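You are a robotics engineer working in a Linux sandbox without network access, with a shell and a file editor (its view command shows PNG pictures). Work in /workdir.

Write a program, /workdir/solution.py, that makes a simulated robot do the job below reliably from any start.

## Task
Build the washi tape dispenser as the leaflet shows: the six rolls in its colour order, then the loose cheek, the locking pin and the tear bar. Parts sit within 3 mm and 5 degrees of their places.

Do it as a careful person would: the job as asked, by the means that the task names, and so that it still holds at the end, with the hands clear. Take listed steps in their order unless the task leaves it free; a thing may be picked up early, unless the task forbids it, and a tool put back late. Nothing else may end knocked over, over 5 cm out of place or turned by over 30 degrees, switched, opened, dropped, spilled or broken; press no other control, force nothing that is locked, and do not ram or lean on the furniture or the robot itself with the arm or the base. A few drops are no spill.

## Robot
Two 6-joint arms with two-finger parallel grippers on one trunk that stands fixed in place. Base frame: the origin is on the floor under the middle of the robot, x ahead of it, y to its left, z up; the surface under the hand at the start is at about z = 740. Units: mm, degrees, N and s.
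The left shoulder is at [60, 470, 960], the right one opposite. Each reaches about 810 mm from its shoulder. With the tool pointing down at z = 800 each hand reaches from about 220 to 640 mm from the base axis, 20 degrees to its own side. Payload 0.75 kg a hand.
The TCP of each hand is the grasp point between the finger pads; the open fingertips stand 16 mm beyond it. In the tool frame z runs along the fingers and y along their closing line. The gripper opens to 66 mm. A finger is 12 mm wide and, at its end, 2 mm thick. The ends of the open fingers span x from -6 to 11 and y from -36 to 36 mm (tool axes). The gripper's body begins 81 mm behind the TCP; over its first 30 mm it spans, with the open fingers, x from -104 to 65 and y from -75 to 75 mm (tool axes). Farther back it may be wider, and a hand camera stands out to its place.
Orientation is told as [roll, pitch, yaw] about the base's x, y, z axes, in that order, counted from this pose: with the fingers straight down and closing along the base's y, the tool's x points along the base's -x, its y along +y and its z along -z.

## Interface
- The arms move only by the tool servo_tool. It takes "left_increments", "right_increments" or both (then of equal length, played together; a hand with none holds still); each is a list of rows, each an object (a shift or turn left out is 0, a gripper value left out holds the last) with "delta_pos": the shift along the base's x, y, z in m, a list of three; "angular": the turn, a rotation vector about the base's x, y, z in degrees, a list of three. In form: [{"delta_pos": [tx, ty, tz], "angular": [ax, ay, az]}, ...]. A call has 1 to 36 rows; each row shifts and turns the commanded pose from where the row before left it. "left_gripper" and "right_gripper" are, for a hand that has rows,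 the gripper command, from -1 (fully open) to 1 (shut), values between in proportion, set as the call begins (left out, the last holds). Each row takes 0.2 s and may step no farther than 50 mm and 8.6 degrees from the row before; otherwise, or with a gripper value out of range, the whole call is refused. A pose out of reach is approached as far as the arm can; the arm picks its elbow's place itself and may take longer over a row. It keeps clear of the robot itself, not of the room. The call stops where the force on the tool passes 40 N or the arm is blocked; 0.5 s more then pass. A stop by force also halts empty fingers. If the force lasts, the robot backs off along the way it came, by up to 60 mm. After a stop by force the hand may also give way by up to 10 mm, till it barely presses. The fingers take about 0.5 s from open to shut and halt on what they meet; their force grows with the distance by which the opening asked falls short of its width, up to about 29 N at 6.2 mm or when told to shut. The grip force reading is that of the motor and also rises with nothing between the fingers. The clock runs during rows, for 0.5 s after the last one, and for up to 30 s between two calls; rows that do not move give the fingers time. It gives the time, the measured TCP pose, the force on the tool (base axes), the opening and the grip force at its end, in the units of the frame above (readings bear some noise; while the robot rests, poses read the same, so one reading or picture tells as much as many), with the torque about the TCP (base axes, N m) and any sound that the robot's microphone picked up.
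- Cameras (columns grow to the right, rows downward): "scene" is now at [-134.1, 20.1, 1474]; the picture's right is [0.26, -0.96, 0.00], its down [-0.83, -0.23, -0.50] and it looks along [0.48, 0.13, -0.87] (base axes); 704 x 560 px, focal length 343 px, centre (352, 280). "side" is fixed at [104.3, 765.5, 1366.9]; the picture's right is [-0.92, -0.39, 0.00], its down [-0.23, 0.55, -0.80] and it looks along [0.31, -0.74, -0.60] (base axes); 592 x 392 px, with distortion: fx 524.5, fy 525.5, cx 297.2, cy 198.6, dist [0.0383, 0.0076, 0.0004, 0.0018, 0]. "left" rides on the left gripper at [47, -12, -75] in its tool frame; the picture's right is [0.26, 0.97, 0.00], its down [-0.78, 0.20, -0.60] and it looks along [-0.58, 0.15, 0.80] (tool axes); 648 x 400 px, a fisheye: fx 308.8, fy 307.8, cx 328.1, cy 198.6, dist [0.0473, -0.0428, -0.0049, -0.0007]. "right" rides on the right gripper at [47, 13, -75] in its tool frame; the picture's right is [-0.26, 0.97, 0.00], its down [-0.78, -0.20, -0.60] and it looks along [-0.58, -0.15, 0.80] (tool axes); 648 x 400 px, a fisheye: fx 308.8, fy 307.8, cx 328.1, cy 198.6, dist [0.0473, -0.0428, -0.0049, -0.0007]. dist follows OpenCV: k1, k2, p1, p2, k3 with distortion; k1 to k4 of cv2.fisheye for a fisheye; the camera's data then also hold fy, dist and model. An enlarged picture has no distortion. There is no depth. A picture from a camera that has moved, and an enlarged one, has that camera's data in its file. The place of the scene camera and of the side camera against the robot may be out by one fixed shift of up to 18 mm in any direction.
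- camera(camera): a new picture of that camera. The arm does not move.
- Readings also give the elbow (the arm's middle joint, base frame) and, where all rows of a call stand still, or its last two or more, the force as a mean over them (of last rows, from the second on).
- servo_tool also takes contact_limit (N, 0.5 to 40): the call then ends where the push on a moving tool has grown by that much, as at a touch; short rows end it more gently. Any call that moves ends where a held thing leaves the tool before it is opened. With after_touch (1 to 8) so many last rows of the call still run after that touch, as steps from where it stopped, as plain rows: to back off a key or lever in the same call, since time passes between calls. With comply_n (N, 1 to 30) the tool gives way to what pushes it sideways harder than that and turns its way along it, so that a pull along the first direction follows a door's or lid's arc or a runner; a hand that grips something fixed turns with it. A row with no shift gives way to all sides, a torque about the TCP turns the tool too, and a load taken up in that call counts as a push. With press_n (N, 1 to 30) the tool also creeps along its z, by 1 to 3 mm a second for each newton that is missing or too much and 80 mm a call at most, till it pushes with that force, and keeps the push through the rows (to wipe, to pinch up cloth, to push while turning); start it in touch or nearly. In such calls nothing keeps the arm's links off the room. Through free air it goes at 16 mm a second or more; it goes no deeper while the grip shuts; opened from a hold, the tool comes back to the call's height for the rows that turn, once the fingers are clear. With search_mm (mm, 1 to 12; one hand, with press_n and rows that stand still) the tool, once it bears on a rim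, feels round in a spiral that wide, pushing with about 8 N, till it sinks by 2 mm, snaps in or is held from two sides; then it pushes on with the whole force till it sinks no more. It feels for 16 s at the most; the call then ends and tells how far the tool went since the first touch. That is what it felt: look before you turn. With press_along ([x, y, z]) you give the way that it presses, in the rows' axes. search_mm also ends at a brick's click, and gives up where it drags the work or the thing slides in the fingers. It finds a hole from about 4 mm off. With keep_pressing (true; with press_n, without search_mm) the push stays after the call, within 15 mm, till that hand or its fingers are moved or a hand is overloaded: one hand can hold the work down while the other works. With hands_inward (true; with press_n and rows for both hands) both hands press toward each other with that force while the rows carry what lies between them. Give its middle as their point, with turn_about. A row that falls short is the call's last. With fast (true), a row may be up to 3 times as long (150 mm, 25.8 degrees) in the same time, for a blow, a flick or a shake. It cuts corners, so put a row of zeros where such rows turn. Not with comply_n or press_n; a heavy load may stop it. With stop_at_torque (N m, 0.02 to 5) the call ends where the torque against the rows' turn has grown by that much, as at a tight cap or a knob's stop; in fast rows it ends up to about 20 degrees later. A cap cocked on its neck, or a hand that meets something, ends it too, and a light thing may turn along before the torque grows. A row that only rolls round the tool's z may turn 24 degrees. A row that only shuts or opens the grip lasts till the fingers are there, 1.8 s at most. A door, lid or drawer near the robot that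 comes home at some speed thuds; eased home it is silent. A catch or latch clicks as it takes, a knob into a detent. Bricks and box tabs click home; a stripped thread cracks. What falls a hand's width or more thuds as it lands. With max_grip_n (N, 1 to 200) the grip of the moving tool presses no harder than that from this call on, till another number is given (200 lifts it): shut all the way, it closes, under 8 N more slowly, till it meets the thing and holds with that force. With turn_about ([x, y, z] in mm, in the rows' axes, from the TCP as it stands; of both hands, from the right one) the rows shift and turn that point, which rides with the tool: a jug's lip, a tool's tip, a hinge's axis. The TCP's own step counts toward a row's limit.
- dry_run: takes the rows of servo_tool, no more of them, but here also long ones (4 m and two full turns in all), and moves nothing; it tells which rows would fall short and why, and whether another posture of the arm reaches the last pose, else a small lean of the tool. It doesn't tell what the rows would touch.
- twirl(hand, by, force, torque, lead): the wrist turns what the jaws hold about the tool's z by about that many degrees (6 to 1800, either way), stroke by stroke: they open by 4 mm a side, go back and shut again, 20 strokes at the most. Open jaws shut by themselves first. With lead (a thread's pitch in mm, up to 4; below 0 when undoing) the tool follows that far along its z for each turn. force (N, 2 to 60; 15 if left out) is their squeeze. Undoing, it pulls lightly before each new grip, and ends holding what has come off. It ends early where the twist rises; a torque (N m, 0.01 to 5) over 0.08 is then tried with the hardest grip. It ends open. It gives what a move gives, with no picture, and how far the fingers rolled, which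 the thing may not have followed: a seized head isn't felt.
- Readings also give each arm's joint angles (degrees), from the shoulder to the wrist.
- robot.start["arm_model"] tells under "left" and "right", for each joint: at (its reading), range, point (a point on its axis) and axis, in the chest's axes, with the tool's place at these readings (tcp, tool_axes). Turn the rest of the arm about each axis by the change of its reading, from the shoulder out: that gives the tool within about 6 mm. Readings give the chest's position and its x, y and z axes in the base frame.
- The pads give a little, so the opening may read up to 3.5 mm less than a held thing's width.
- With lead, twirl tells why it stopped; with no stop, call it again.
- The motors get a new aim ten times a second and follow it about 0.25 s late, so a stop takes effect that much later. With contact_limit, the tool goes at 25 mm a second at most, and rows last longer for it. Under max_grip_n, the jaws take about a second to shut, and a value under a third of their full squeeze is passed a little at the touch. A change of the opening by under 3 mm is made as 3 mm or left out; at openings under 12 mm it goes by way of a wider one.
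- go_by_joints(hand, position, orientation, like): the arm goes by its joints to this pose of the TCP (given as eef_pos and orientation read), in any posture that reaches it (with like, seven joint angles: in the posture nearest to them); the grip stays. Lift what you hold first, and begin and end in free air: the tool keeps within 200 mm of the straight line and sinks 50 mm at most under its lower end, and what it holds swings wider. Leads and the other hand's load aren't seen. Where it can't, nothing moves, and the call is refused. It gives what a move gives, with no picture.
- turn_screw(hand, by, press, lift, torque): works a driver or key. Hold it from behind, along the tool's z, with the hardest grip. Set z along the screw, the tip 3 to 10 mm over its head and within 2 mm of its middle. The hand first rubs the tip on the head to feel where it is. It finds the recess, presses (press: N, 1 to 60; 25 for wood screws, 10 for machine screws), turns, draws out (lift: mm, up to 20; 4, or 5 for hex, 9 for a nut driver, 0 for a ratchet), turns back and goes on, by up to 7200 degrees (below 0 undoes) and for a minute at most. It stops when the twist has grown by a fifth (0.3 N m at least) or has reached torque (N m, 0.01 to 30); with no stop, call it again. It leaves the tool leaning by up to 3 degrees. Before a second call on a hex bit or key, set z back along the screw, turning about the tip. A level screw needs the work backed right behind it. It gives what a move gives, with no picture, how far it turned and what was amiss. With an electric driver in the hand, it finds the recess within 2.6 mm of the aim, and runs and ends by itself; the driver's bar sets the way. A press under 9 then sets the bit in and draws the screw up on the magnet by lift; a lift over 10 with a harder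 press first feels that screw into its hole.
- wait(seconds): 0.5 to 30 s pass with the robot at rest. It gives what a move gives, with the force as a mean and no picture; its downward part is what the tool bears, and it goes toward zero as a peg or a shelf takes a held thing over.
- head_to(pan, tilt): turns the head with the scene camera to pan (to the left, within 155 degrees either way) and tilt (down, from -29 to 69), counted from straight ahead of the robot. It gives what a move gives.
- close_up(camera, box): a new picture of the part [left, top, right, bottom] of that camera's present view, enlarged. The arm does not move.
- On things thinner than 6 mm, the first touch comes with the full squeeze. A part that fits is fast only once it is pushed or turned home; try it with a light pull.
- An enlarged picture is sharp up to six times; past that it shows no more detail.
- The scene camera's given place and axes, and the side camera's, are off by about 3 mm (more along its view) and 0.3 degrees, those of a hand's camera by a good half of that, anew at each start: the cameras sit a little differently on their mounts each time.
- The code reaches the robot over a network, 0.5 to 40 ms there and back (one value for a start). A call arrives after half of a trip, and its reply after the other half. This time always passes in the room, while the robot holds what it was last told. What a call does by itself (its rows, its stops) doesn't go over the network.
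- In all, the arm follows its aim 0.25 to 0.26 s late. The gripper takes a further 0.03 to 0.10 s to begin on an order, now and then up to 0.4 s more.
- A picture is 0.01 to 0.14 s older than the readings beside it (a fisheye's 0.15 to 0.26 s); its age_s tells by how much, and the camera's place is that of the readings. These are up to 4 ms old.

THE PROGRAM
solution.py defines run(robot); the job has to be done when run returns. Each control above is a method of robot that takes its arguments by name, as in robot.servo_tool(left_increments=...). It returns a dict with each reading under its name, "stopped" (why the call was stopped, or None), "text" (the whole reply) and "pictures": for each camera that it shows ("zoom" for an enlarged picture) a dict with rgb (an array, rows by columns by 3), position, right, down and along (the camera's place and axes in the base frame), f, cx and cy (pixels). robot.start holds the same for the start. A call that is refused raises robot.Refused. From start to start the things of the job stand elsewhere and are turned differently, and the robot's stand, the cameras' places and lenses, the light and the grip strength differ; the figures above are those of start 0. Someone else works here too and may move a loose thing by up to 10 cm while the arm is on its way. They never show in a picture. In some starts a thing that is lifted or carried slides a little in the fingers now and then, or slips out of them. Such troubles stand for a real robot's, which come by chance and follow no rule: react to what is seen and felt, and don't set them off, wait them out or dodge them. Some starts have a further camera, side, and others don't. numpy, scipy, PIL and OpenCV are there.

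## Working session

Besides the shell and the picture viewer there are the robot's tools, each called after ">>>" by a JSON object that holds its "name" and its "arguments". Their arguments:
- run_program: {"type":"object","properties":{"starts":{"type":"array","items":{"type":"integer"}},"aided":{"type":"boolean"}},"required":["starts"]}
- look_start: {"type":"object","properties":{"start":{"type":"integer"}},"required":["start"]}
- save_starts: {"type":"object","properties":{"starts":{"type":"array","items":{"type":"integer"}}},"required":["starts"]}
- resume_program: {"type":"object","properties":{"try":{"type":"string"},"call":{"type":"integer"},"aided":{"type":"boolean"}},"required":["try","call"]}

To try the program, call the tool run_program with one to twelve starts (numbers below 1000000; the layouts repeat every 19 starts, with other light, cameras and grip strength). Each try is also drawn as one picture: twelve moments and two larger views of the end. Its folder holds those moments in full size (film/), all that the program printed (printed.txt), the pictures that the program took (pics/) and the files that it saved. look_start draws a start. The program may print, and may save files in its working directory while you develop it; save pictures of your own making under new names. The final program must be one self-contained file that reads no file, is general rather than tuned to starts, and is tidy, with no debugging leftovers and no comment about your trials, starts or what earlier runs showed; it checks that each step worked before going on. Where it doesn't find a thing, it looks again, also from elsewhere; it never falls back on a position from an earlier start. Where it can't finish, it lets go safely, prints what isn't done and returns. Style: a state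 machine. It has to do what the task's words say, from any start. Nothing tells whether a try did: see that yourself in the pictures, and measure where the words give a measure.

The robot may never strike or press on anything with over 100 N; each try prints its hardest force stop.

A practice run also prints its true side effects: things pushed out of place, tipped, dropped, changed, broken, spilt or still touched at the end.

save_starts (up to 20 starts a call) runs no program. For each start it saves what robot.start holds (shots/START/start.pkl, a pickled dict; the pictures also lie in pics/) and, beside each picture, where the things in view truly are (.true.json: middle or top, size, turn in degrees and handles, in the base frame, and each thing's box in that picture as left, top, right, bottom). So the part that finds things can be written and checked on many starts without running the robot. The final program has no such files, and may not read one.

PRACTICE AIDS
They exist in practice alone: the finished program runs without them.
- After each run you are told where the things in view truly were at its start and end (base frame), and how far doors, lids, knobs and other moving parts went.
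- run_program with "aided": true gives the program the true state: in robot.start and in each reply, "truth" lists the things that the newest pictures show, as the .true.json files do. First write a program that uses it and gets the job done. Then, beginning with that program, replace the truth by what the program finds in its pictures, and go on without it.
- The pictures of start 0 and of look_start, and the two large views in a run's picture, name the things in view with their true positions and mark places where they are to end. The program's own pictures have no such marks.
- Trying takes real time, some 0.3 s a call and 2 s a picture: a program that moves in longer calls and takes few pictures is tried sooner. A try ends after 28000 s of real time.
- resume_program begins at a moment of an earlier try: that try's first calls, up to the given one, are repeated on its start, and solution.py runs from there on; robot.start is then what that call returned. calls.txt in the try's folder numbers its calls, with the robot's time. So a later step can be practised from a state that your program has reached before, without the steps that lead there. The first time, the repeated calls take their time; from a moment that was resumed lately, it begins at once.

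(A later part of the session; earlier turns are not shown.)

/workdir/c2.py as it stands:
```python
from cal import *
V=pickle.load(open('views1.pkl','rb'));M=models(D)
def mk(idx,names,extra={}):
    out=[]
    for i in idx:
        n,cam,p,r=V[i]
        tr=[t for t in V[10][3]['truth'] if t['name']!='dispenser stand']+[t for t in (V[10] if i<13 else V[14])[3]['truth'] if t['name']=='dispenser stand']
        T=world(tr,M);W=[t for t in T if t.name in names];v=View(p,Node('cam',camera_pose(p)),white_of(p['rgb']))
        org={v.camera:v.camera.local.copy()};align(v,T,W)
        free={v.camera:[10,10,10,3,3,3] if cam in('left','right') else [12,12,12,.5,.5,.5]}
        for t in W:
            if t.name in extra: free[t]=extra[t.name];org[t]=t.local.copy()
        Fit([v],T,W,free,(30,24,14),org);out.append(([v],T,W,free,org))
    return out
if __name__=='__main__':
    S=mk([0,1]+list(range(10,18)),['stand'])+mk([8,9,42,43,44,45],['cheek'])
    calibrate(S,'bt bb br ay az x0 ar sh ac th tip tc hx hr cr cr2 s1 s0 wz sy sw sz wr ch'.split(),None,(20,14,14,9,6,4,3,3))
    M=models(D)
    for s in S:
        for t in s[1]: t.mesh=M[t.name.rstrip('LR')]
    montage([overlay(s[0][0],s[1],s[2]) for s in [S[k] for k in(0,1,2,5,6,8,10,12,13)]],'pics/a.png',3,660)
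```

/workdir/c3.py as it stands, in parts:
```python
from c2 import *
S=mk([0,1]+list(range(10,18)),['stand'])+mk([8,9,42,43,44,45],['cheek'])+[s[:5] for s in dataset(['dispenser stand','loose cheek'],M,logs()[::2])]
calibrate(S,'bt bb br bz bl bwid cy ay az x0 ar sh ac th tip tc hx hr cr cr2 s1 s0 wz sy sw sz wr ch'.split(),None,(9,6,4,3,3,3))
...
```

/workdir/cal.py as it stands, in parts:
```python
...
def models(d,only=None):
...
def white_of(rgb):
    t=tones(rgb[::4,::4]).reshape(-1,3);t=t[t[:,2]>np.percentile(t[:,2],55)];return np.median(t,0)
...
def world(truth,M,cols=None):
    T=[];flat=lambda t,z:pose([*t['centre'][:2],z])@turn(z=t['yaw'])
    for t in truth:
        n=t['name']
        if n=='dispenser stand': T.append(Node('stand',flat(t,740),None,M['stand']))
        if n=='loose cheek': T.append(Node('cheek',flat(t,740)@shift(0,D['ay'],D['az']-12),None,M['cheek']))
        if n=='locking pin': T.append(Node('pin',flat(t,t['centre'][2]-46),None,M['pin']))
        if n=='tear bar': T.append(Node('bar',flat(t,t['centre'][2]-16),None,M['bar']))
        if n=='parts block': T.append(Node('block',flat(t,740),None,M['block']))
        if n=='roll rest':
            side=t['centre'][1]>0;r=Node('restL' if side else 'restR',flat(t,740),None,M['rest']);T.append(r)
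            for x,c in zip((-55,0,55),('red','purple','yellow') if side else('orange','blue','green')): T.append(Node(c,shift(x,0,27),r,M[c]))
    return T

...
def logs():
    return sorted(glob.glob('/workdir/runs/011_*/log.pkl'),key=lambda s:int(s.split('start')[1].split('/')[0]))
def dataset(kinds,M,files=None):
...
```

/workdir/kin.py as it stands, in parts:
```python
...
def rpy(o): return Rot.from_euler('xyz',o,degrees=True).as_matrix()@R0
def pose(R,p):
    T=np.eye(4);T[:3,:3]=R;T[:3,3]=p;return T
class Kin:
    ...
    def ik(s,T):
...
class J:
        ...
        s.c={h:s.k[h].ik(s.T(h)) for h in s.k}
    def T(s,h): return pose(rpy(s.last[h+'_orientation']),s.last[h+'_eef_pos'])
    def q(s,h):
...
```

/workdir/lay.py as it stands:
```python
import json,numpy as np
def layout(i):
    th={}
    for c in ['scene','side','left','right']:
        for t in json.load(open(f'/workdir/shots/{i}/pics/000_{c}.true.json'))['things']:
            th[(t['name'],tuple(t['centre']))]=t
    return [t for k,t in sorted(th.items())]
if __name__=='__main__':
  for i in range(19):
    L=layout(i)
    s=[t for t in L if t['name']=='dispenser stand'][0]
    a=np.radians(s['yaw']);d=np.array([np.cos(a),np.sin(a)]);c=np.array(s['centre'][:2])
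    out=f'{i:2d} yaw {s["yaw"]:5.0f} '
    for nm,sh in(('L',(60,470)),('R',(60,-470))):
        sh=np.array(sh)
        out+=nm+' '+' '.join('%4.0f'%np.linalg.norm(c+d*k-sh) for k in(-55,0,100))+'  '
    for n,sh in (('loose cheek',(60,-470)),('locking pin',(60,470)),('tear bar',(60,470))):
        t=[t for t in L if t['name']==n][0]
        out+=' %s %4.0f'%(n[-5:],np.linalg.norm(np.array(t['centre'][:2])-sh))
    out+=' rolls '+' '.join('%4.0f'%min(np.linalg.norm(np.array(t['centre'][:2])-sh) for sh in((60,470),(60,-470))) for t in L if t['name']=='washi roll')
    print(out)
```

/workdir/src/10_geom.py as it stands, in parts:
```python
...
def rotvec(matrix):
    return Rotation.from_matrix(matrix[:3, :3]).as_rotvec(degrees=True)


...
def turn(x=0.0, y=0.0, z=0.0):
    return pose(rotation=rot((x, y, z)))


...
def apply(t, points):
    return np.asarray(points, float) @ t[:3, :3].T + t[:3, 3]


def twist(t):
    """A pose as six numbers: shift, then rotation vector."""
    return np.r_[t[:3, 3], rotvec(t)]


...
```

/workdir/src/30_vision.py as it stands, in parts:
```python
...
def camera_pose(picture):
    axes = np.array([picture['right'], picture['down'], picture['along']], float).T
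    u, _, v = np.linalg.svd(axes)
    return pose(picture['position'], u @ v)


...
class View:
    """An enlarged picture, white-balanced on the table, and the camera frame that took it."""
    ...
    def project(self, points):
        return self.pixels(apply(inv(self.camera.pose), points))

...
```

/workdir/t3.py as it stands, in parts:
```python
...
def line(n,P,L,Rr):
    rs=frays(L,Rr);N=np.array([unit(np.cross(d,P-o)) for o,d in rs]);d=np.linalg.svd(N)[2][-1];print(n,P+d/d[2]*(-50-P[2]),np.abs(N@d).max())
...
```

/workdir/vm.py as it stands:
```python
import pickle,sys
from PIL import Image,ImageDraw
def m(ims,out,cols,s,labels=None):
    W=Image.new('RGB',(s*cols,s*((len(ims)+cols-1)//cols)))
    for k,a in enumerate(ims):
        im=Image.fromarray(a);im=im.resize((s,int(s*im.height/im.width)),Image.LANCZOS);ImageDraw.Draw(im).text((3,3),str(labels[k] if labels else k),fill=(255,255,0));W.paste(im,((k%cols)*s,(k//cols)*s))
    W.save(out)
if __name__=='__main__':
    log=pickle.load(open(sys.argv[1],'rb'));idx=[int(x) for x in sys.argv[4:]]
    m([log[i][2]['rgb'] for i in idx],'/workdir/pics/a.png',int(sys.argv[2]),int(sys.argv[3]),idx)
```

View /workdir/pics/a.png

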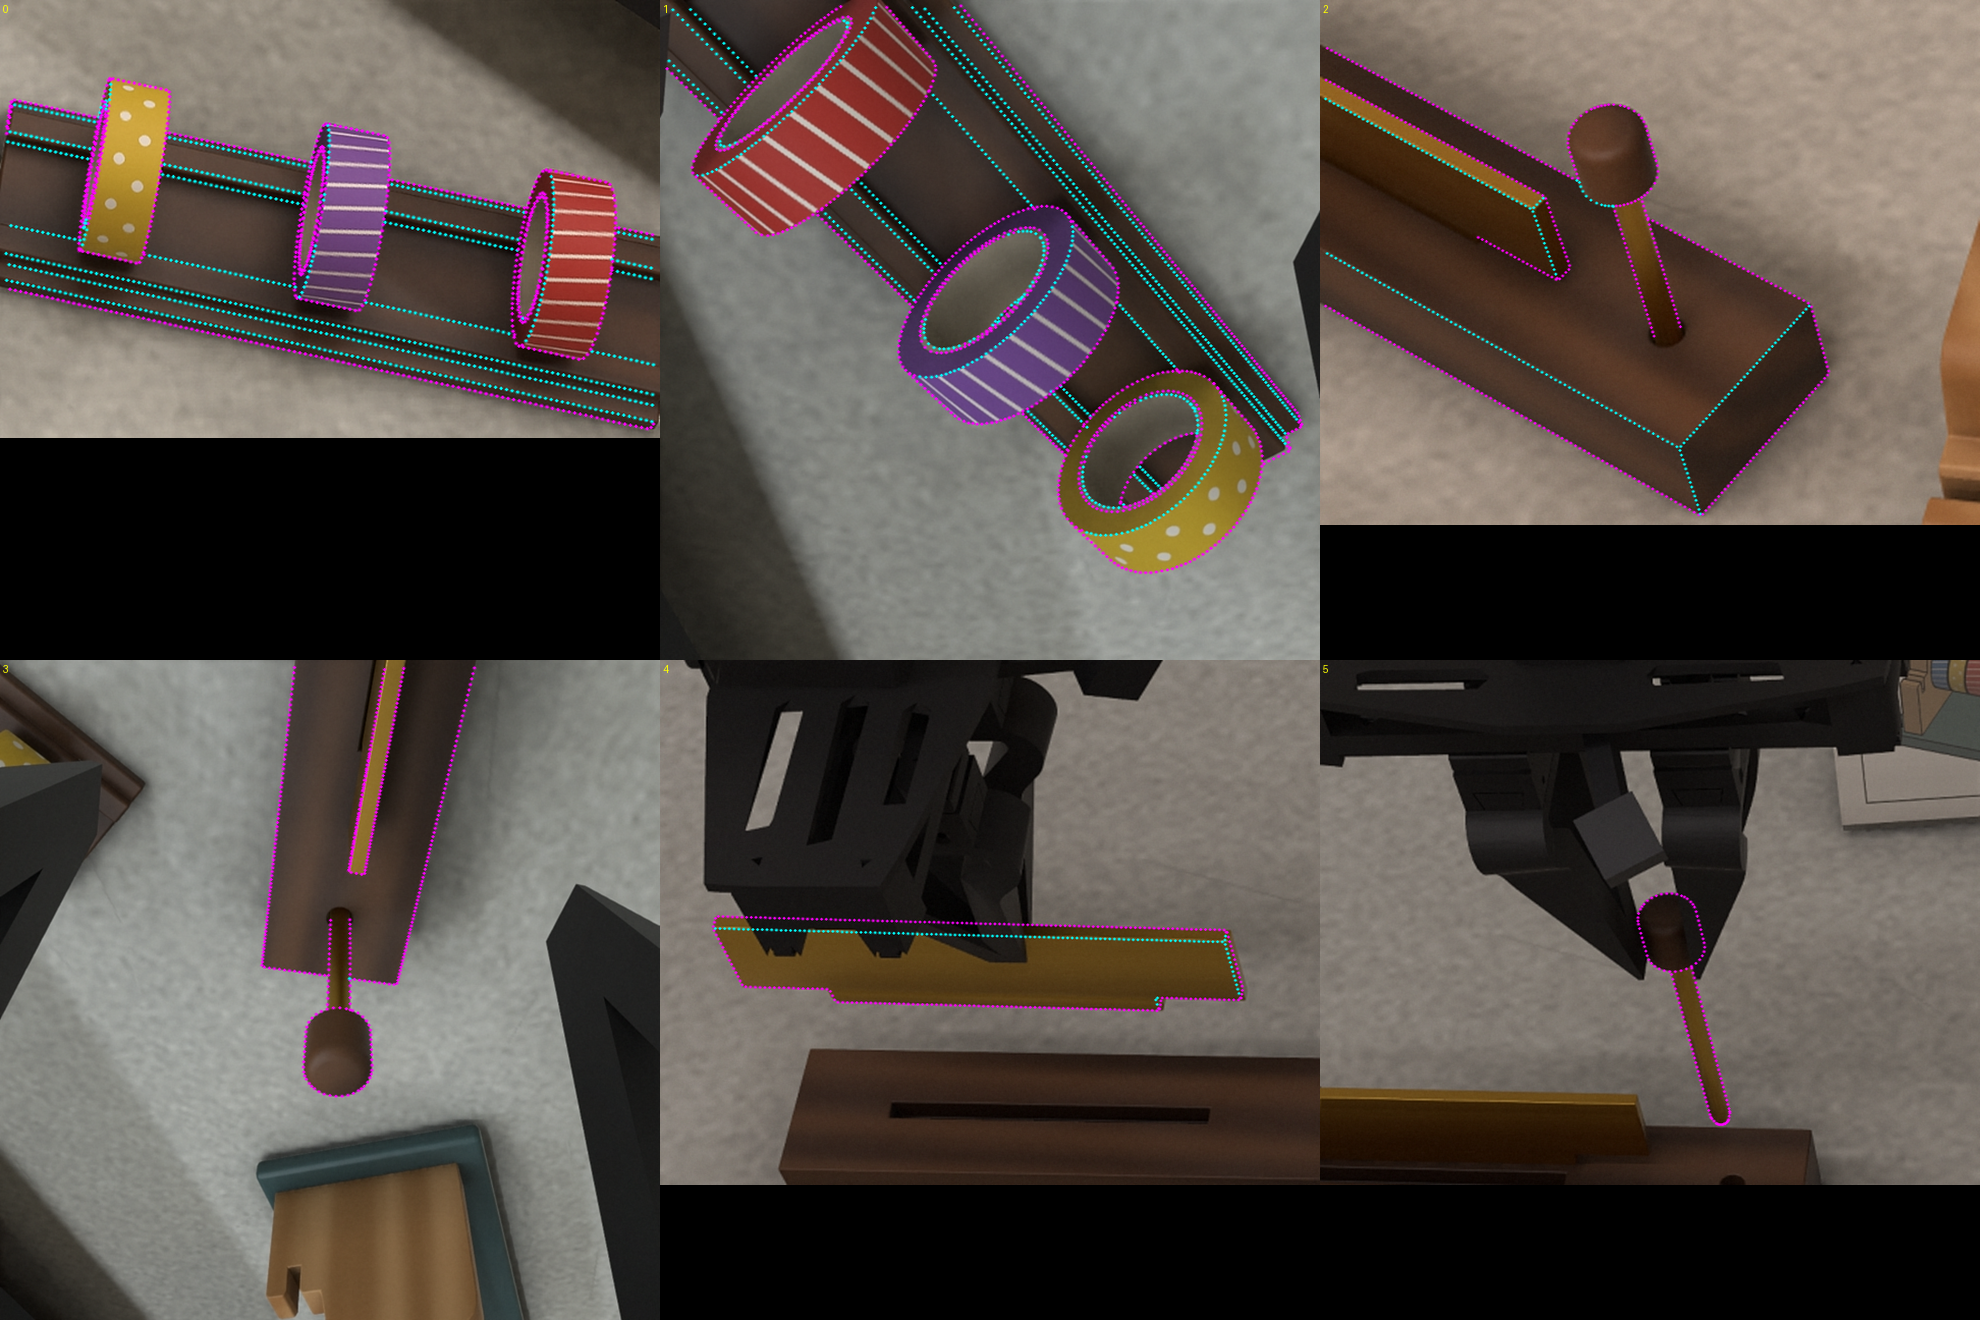

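View /workdir/pics/b.png

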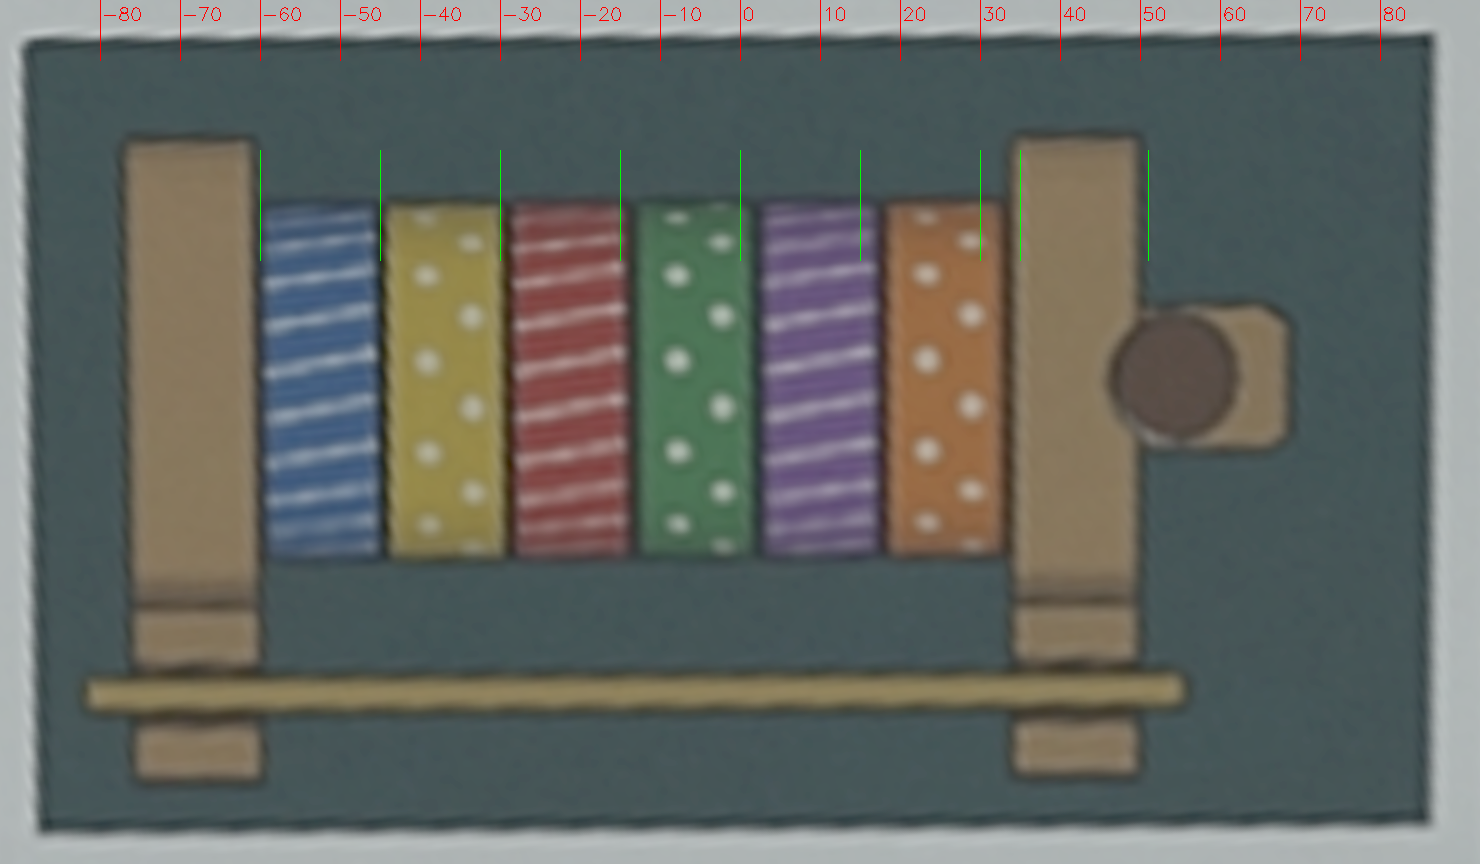

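```bash
cd /workdir && cat > c5.py <<'EOF'
from c2 import *
import kin
np.set_printoptions(linewidth=200,suppress=True,precision=1)
def rep(tag,v,org,r,h):
    K=kin.Kin(h);Tm=kin.pose(kin.rpy(r[h+'_orientation']),r[h+'_eef_pos']);Tt=v.camera.pose@inv(org)@Tm
    q=K.ik(Tm);qt=K.ik(Tt);print(tag,h[0],q.round(),'dq',qt-q,'dp',Tt[:3,3]-Tm[:3,3],'dr',rotvec(Tt@inv(Tm)))
ex={c:[1,.01,.01,.01,.5,.7] for c in COLOURS};ex.update(pin=[1,1,.01,1,1,.01],bar=[1,1,.01,2,.01,.5])
for idx,names in((range(10,18),['stand']),(range(26,34,2),['block','pin','bar']),(range(34,42,2),['restL','red','purple','yellow']),(range(42,46),['cheek'])):
    for i,s in zip(idx,mk(idx,names,ex)):
        Fit(s[0],s[1],s[2],s[3],(9,5,3),s[4]);v=s[0][0];rep(i,v,s[4][v.camera],V[i][3],V[i][1])
for f in logs()[:4]:
    L=[e for e in pickle.load(open(f,'rb')) if e[0] in('dispenser stand','parts block','loose cheek','roll rest')]
    for e,s in zip(L,dataset(['dispenser stand','parts block','loose cheek','roll rest'],M,[f])):
        if e[1]!='scene': v=s[0][0];rep(f[-13:-8]+e[0][-5:],v,s[4][v.camera],e[3],e[1])
EOF
python3 c5.py
```

```text
10 l [  42.   37.   66.    0.   79. -143.] dq [-0.3  1.2 -2.4 -0.3  2.  -0. ] dp [4.6 1.1 1.3] dr [0.8 0.4 0.2]
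11 l [  40.   26.   88.    1.   69. -102.] dq [ 0.3 -0.6  0.4 -1.3  0.1  0.9] dp [-0.   2.6  2.9] dr [ 0.9 -0.9  0.1]
12 l [ 54.  26.  83. -12.  87. -39.] dq [ 0.3 -0.3  0.3 -0.7  0.2  0.7] dp [-0.8  1.2  1.6] dr [ 0.6 -0.7  0.2]
13 l [ 56.  -1. 139.  -7.  16.  12.] dq [ 3.6  2.1 -3.8 -4.2  2.9  6.7] dp [ -5.4 -21.4   2.8] dr [ 0.9  0.1 -0.4]
14 l [ 53.  35.  67.   1. 102.   3.] dq [ 0.3  0.  -0.3 -0.5  0.4  0.6] dp [-0.7 -0.2  1.3] dr [ 0.6 -0.5  0.1]
15 l [ 71.  16. 108. -18.  51.  76.] dq [ 0.7 -0.1 -0.4 -0.3  0.8  0.4] dp [-3.3 -1.9  3. ] dr [ 0.2 -0.3 -0.2]
16 l [ 62.  32.  75.  -1.  74. 101.] dq [ 0.4  0.  -0.5 -0.6  0.3  0.5] dp [-0.8 -1.9  2.2] dr [ 0.1 -0.6 -0.1]
17 l [ 55.  44.  53.  -1.  84. 144.] dq [ 0.6  0.7 -1.5 -1.5  0.9  1. ] dp [ 0.6 -2.8  1. ] dr [ 0.8 -1.2  0.2]
26 l [  10.   22.   95.    0.   64. -144.] dq [-1.  -7.4  9.7  0.8 -9.8 -1.8] dp [-12.8   7.6  10. ] dr [-1.7 -7.3 -0.3]
28 l [ 23.  15. 105. -12.  76. -36.] dq [ 0.6 -0.6  0.3 -0.8  0.4  0.8] dp [-1.7 -0.   3.6] dr [ 0.8 -0.5 -0.1]
30 l [21. 23. 93.  1. 89.  2.] dq [ 0.8  3.6 -6.1 -0.7  6.6  1.1] dp [ 6.6 -5.8  7.1] dr [ 2.5  3.4 -0.2]
32 l [ 30.  19. 101.  -1.  61. 101.] dq [  1.6  -7.4   9.6  -2.  -10.    2.8] dp [-15.4   1.5   9.4] dr [-2.8 -7.5 -0.2]
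34 l [  12.    0.  131.    0.   49. -148.] dq [ 0.  -0.1 -0.7 -0.8  1.   0.3] dp [2.  1.7 3.3] dr [ 0.6  0.1 -0.2]
36 l [ 32.  -2. 138. -13.  60. -30.] dq [ 0.8 -0.7  0.  -0.7  0.8  1. ] dp [-0.9  0.   3.4] dr [ 0.7 -0.5 -0.2]
38 l [ 29.  -1. 122.  -1.  87.  -2.] dq [ 0.9 -0.6 -0.1 -0.6  0.6  1.2] dp [-1.5 -0.9  3.5] dr [ 0.8 -0.6 -0.1]
40 l [ 37. -10. 126.   3.  66.  96.] dq [ 1.1  0.2 -0.9 -1.   0.7  1.5] dp [ 0.6 -3.3  3.1] dr [ 0.8 -0.5 -0.1]
42 r [47. 49. 51. -1. 80. 96.] dq [-0.9 -1.   2.   2.7 -1.8 -1.4] dp [-1.  -0.6 -0.3] dr [2.3 1.4 0. ]
43 r [ 39.  54.  40.  14. 100.  44.] dq [-0.8 -1.   2.   2.6 -1.5 -1.6] dp [-0.4  0.9  1.3] dr [2.8 1.1 0. ]
44 r [ 44.  11. 124.  -0.  19.   3.] dq [-0.7 -0.1  0.3  2.6 -0.8 -1.3] dp [ 2.1 -1.5  0.6] dr [ 1.3  0.4 -1.4]
45 r [ 28.  25.  96.  17.  53. -68.] dq [-0.6 -0.3  0.5  2.5 -0.7 -1.2] dp [1.  1.6 2. ] dr [ 2.   0.2 -1. ]
tart2 rest l [ 54.  18. 106.   0.  55.  40.] dq [-0.9 -0.4  0.5  2.2 -0.2 -0.3] dp [-0.9  1.7  0.5] dr [-1.1  1.4  1.9]
tart2 rest r [ 28.  50.  49.   1.  82. -77.] dq [ 1.9  0.6 -1.3 -4.7  1.  -5.3] dp [-0.1  2.4  1.3] dr [-4.2 -1.8  7.9]
tart2block l [ 33.  14. 104.   1.  62. -10.] dq [-1.4 -0.3  0.2  2.8  0.2 -0.9] dp [-0.3  1.3  1.5] dr [-2.1  1.4  1.8]
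tart2cheek r [33. 50. 53. -1. 40. 83.] dq [ 2.1  0.8 -1.7 -5.4  0.9 -4.8] dp [-3.9 11.8  1.6] dr [-7.  -4.4  7. ]
tart2stand l [ 44.  52.  44.   1.  74. -37.] dq [-0.8 -0.7  1.3  2.4 -0.8  0.2] dp [-0.3  1.2  0.9] dr [-1.9  1.5  1.3]
tart2stand r [ 49.  53.  47.   2.  49. -51.] dq [ 1.8  0.6 -1.  -4.6  0.6 -5.6] dp [-6.5  7.  -0.8] dr [-4.9 -5.5  7.4]
tart4 rest l [ 13.  19. 105.  -1.  55.  84.] dq [ 0.4  0.7 -2.1 -0.8  2.9  1.3] dp [ 1.3 -1.1  3.8] dr [1.  1.4 0.4]
tart4 rest r [ 37.  20. 104.   1.  58. -72.] dq [ 1.  -0.2  0.7 -1.3 -1.8 -4.7] dp [-0.4  3.7 -1.8] dr [-0.  -1.7  6.4]
tart4block l [ 24.  49.  46.   1.  87. -58.] dq [-0.2  2.  -4.4 -0.3  4.3  0.3] dp [0.3 2.8 3. ] dr [1.1 1.7 0.4]
tart4cheek r [ 34.  52.  41.   1.  88. -35.] dq [ 0.7 -1.3  2.9 -1.2 -3.1 -5.4] dp [-0.5  3.1 -2.4] dr [-0.1 -1.9  6.1]
tart4stand l [ 47.  33.  78.   1.  70. -64.] dq [ 0.   0.2 -1.  -1.1  2.3  0.8] dp [0.5 4.3 3.5] dr [1.8 0.2 0.4]
tart4stand r [ 59.  52.  48.   2.  52. -11.] dq [ 0.9  1.4 -2.1 -1.7  0.  -5.2] dp [-2.2  8.  -2. ] dr [-1.5 -3.9  5.7]
tart6 rest l [ 33.   4. 127.   1.  50. -77.] dq [ 0.5  0.2 -0.3 -1.   0.4  1.3] dp [ 0. -0. -0.] dr [ 0.9 -0.1  0.1]
tart6 rest r [ 47.   0. 132.   2.  49. -55.] dq [ 1.3 -1.3  1.7 -0.6 -3.5 -0.4] dp [-2.   4.8 -0.5] dr [ 1.9 -2.4  2. ]
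tart6block l [ 20.  16. 101.   1.  64. -78.] dq [ 0.1  0.8 -1.4 -0.6  1.7  0.3] dp [1.7 0.5 0.8] dr [ 0.9  0.9 -0. ]
tart6cheek r [32. 35. 72. -0. 73. 83.] dq [ 0.7 -1.4  2.7 -0.8 -3.6 -0.8] dp [-1.4  3.9 -0.6] dr [ 0.6 -2.4  1.8]
tart6stand l [50. 40. 64.  1. 75.  6.] dq [ 0.2  0.8 -1.6 -0.7  1.2  0.8] dp [ 2.  -1.1  0.6] dr [ 0.8 -0.3  0.4]
tart6stand r [ 57.  53.  41.   1.  71. -79.] dq [ 0.9 -1.2  2.7 -0.6 -4.1 -0.4] dp [-4.2  8.6  0.4] dr [ 1.8 -2.   1.3]
tart7 rest l [ 38.   7. 123.   2.  51. -57.] dq [-1.5 -1.3  1.3  5.  -1.5 -1.6] dp [-3.1 -3.   2.9] dr [-3.9  1.   3.2]
tart7 rest r [ 37.  10. 118.   1.  51. -30.] dq [-0.2  0.5 -0.6 -0.6  0.8 -3. ] dp [ 1.9 -2.  -0.3] dr [-0.7  0.3  3.1]
tart7block l [ 26.  46.  49.   1.  86. -66.] dq [-1.8 -0.9  1.2  5.  -1.1 -1.9] dp [ 0.3 -0.4  3.8] dr [-4.9  1.3  0.4]
tart7cheek r [ 46.  32.  78.   1.  70. -36.] dq [-0.2  0.7 -1.1 -0.5  1.1 -3.3] dp [ 3.1 -1.5 -0.4] dr [-0.7  0.1  3.3]
tart7stand l [ 46.  51.  43.   1.  86. -40.] dq [-1.6 -2.7  4.6  5.2 -3.6 -1.6] dp [-2.4 -0.3  4.1] dr [-4.9  2.4  0.8]
tart7stand r [ 53.  52.  46.   2.  57. -42.] dq [-0.   2.6 -4.9 -0.7  3.5 -3.3] dp [ 4.2  1.5 -1.7] dr [-2.1 -0.9  3.2]
```

```bash
cd /workdir && cat > c6.py <<'EOF'
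from cal import *
out=[]
for f in logs():
    L=pickle.load(open(f,'rb'))
    for n,cam,p,r in L:
        if n!='leaflet': continue
        t=[t for t in L[0][3]['truth'] if t['name']=='leaflet'][0]
        # correct the camera with the stand
        s=next(dataset(['dispenser stand'],models(D),[f]));cam=s[0][0].camera
        v=View(p,cam,white_of(p['rgb']));T=pose([*t['centre'][:2],740])@turn(z=t['yaw'])
        a=np.radians(26.8);u,w=np.meshgrid(np.arange(-230,230,.5),np.arange(315,-20,-.5))
        P=apply(T,np.dstack([u,-96.5+w*np.sin(a),w*np.cos(a)]));out.append(cv2.remap(v.rgb,np.float32(v.project(P)),None,cv2.INTER_LINEAR));print(f,t)
for im in out:
    for x in range(-200,201,50): cv2.line(im,((x+230)*2,0),((x+230)*2,20),(255,0,0));cv2.putText(im,str(x),((x+230)*2+2,14),0,.4,(255,0,0))
    for y in range(0,301,50): cv2.line(im,(0,(315-y)*2),(25,(315-y)*2),(255,0,0));cv2.putText(im,str(y),(0,(315-y)*2-2),0,.4,(255,0,0))
Image.fromarray(np.vstack([np.hstack(out[:2]),np.hstack(out[2:4])])).save('pics/a.png')
EOF
python3 c6.py
```

```text
/workdir/runs/011_start2/log.pkl {'name': 'leaflet', 'centre': [603.0, 332.0, 873.0], 'size': [420.0, 193.0, 265.0], 'yaw': -30.0, 'tilt': 0, 'foot_top_z': [740.0, 1005.0]}Traceback (most recent call last):
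  File "/workdir/c6.py", line 16, in <module>
    Image.fromarray(np.vstack([np.hstack(out[:2]),np.hstack(out[2:4])])).save('pics/a.png')
                                                  ~~~~~~~~~^^^^^^^^^^
    return _nx.concatenate(arrs, 1, dtype=dtype, casting=casting)
           ~~~~~~~~~~~~~~~^^^^^^^^^^^^^^^^^^^^^^^^^^^^^^^^^^^^^^^
ValueError: need at least one array to concatenate
```

View /workdir/pics/a.png

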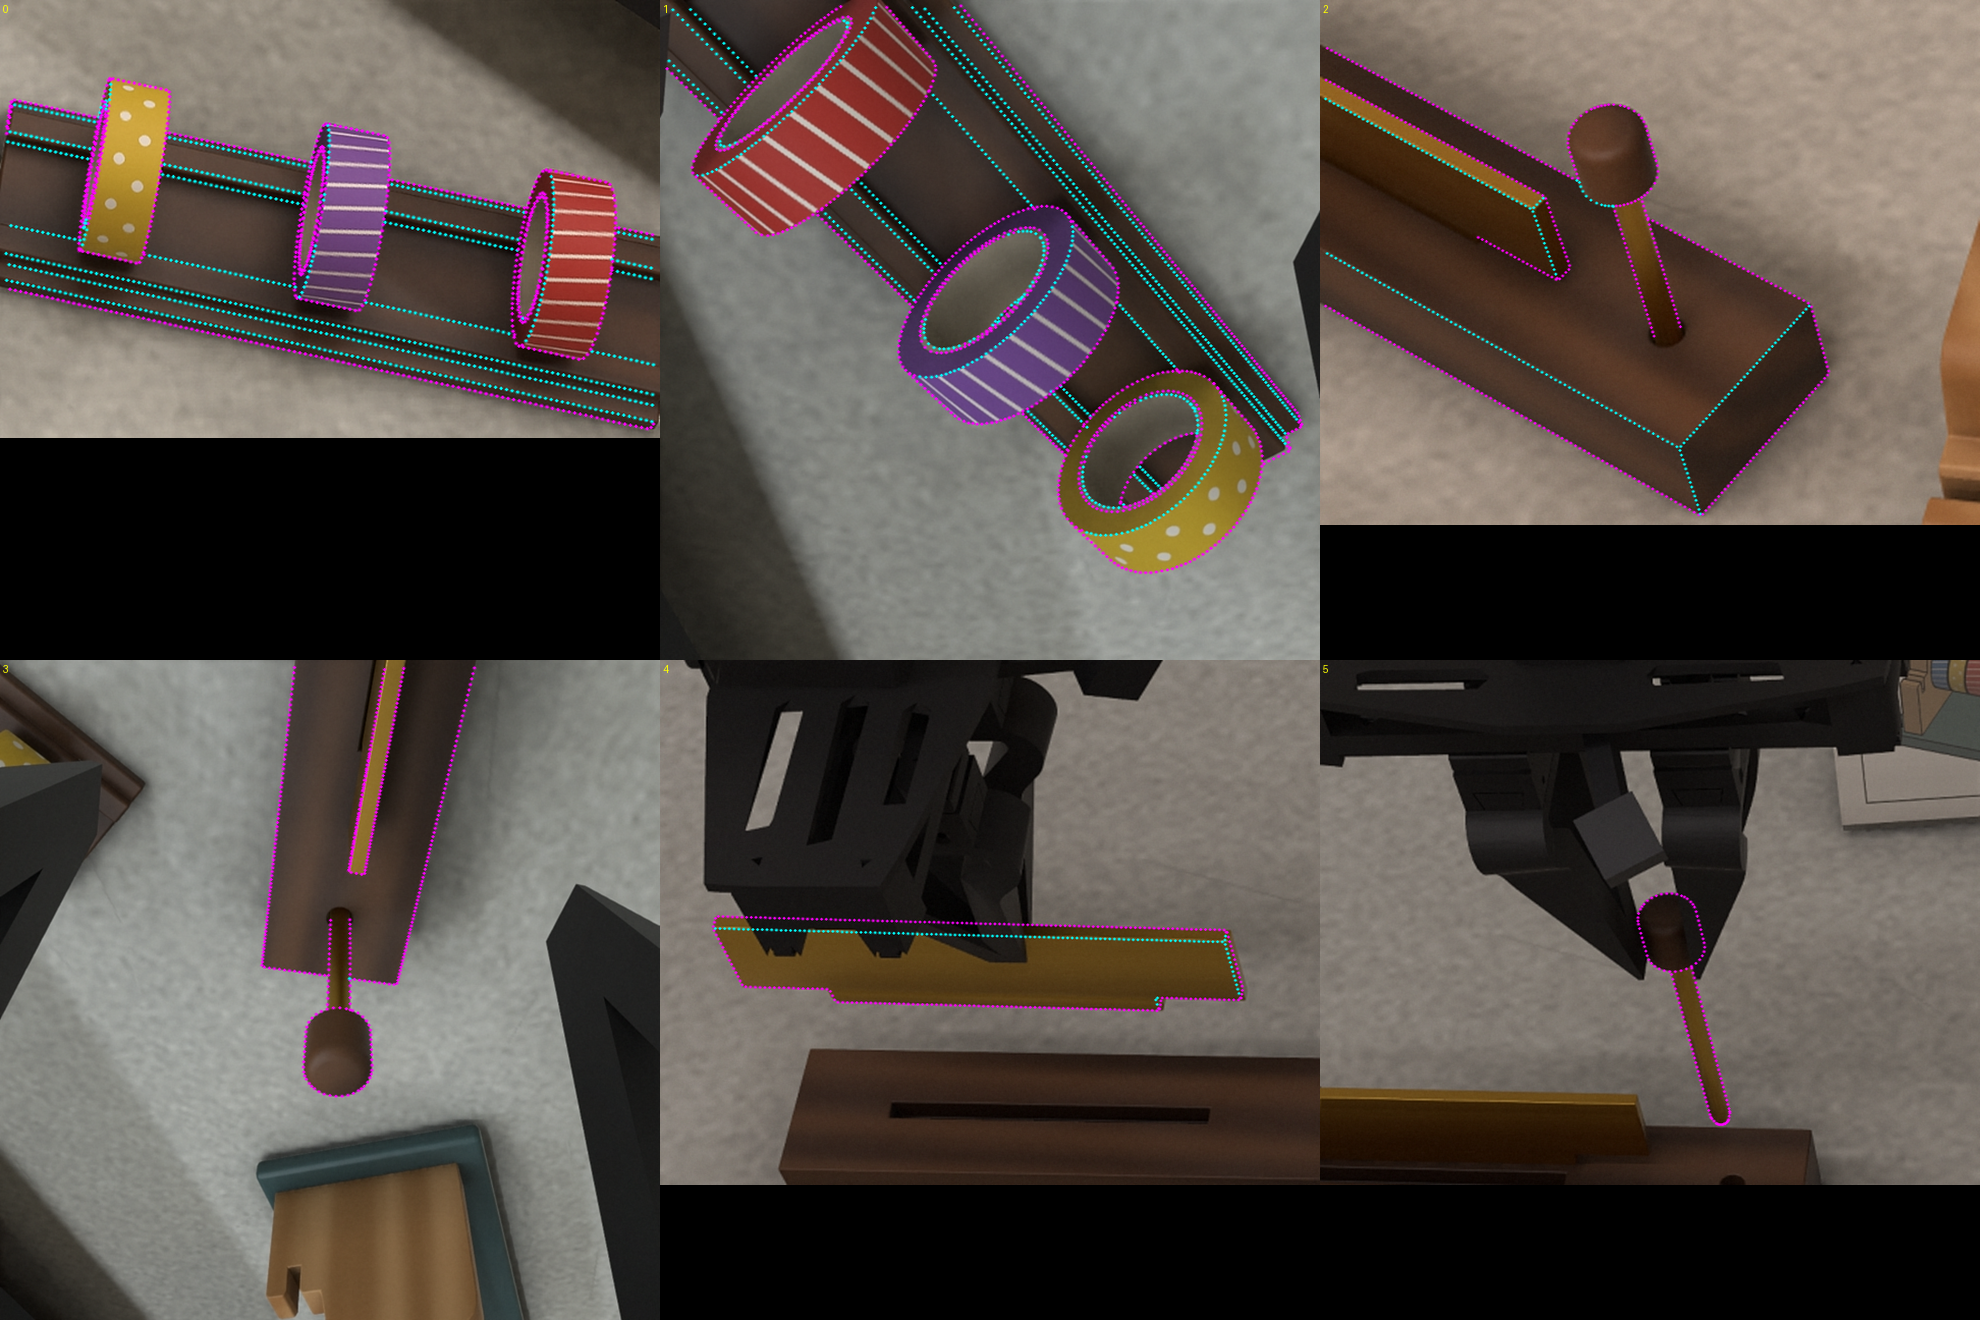

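```bash
cd /workdir && cat > c6.py <<'EOF'
from cal import *
from lay import layout
out=[]
for st,k in((2,-1),(17,1),(10,1),(6,1)):
    f=f'runs/011_start{st}/log.pkl';L=pickle.load(open(f,'rb'))
    p=[e for e in L if e[0]==('leaflet' if k<0 else 'all')][0][2]
    t=[t for t in layout(st) if t['name']=='leaflet'][0]
    s=next(dataset(['dispenser stand'],models(D),[f]));cam=s[0][0].camera;print(twist(cam.pose@inv(camera_pose(p))).round(1),(cam.pose-camera_pose(p))[:3,3].round(1))
    v=View(p,cam,white_of(p['rgb']));T=pose([*t['centre'][:2],740])@turn(z=t['yaw'])
    a=np.radians(26.8);u,w=np.meshgrid(np.arange(-230,230,.5),np.arange(315,-20,-.5))
    P=apply(T,np.dstack([u,-96.5+w*np.sin(a),w*np.cos(a)]));out.append(cv2.remap(v.rgb,np.float32(v.project(P)),None,cv2.INTER_LINEAR))
for im in out:
    for x in range(-200,201,50): cv2.line(im,((x+230)*2,0),((x+230)*2,20),(255,0,0));cv2.putText(im,str(x),((x+230)*2+2,14),0,.4,(255,0,0))
    for y in range(0,301,50): cv2.line(im,(0,(315-y)*2),(25,(315-y)*2),(255,0,0));cv2.putText(im,str(y),(0,(315-y)*2-2),0,.4,(255,0,0))
Image.fromarray(np.vstack([np.hstack(out[:2]),np.hstack(out[2:4])])).save('pics/a.png')
EOF
python3 c6.py
```

```text
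[-14.5  -1.5   1.8  -0.1   0.7   0.1] [2.7 0.9 3.1]
[ -6.6  -3.4 -11.6  -0.2   0.5  -0.4] [  7.1   2.8 -10.6]
[-14.3   4.   -4.3   0.1   0.8  -0.2] [ 7.5  2.3 -2.7]
[-4.2 -5.7  1.  -0.3  0.4 -0.1] [6.1 2.  1.8]
```

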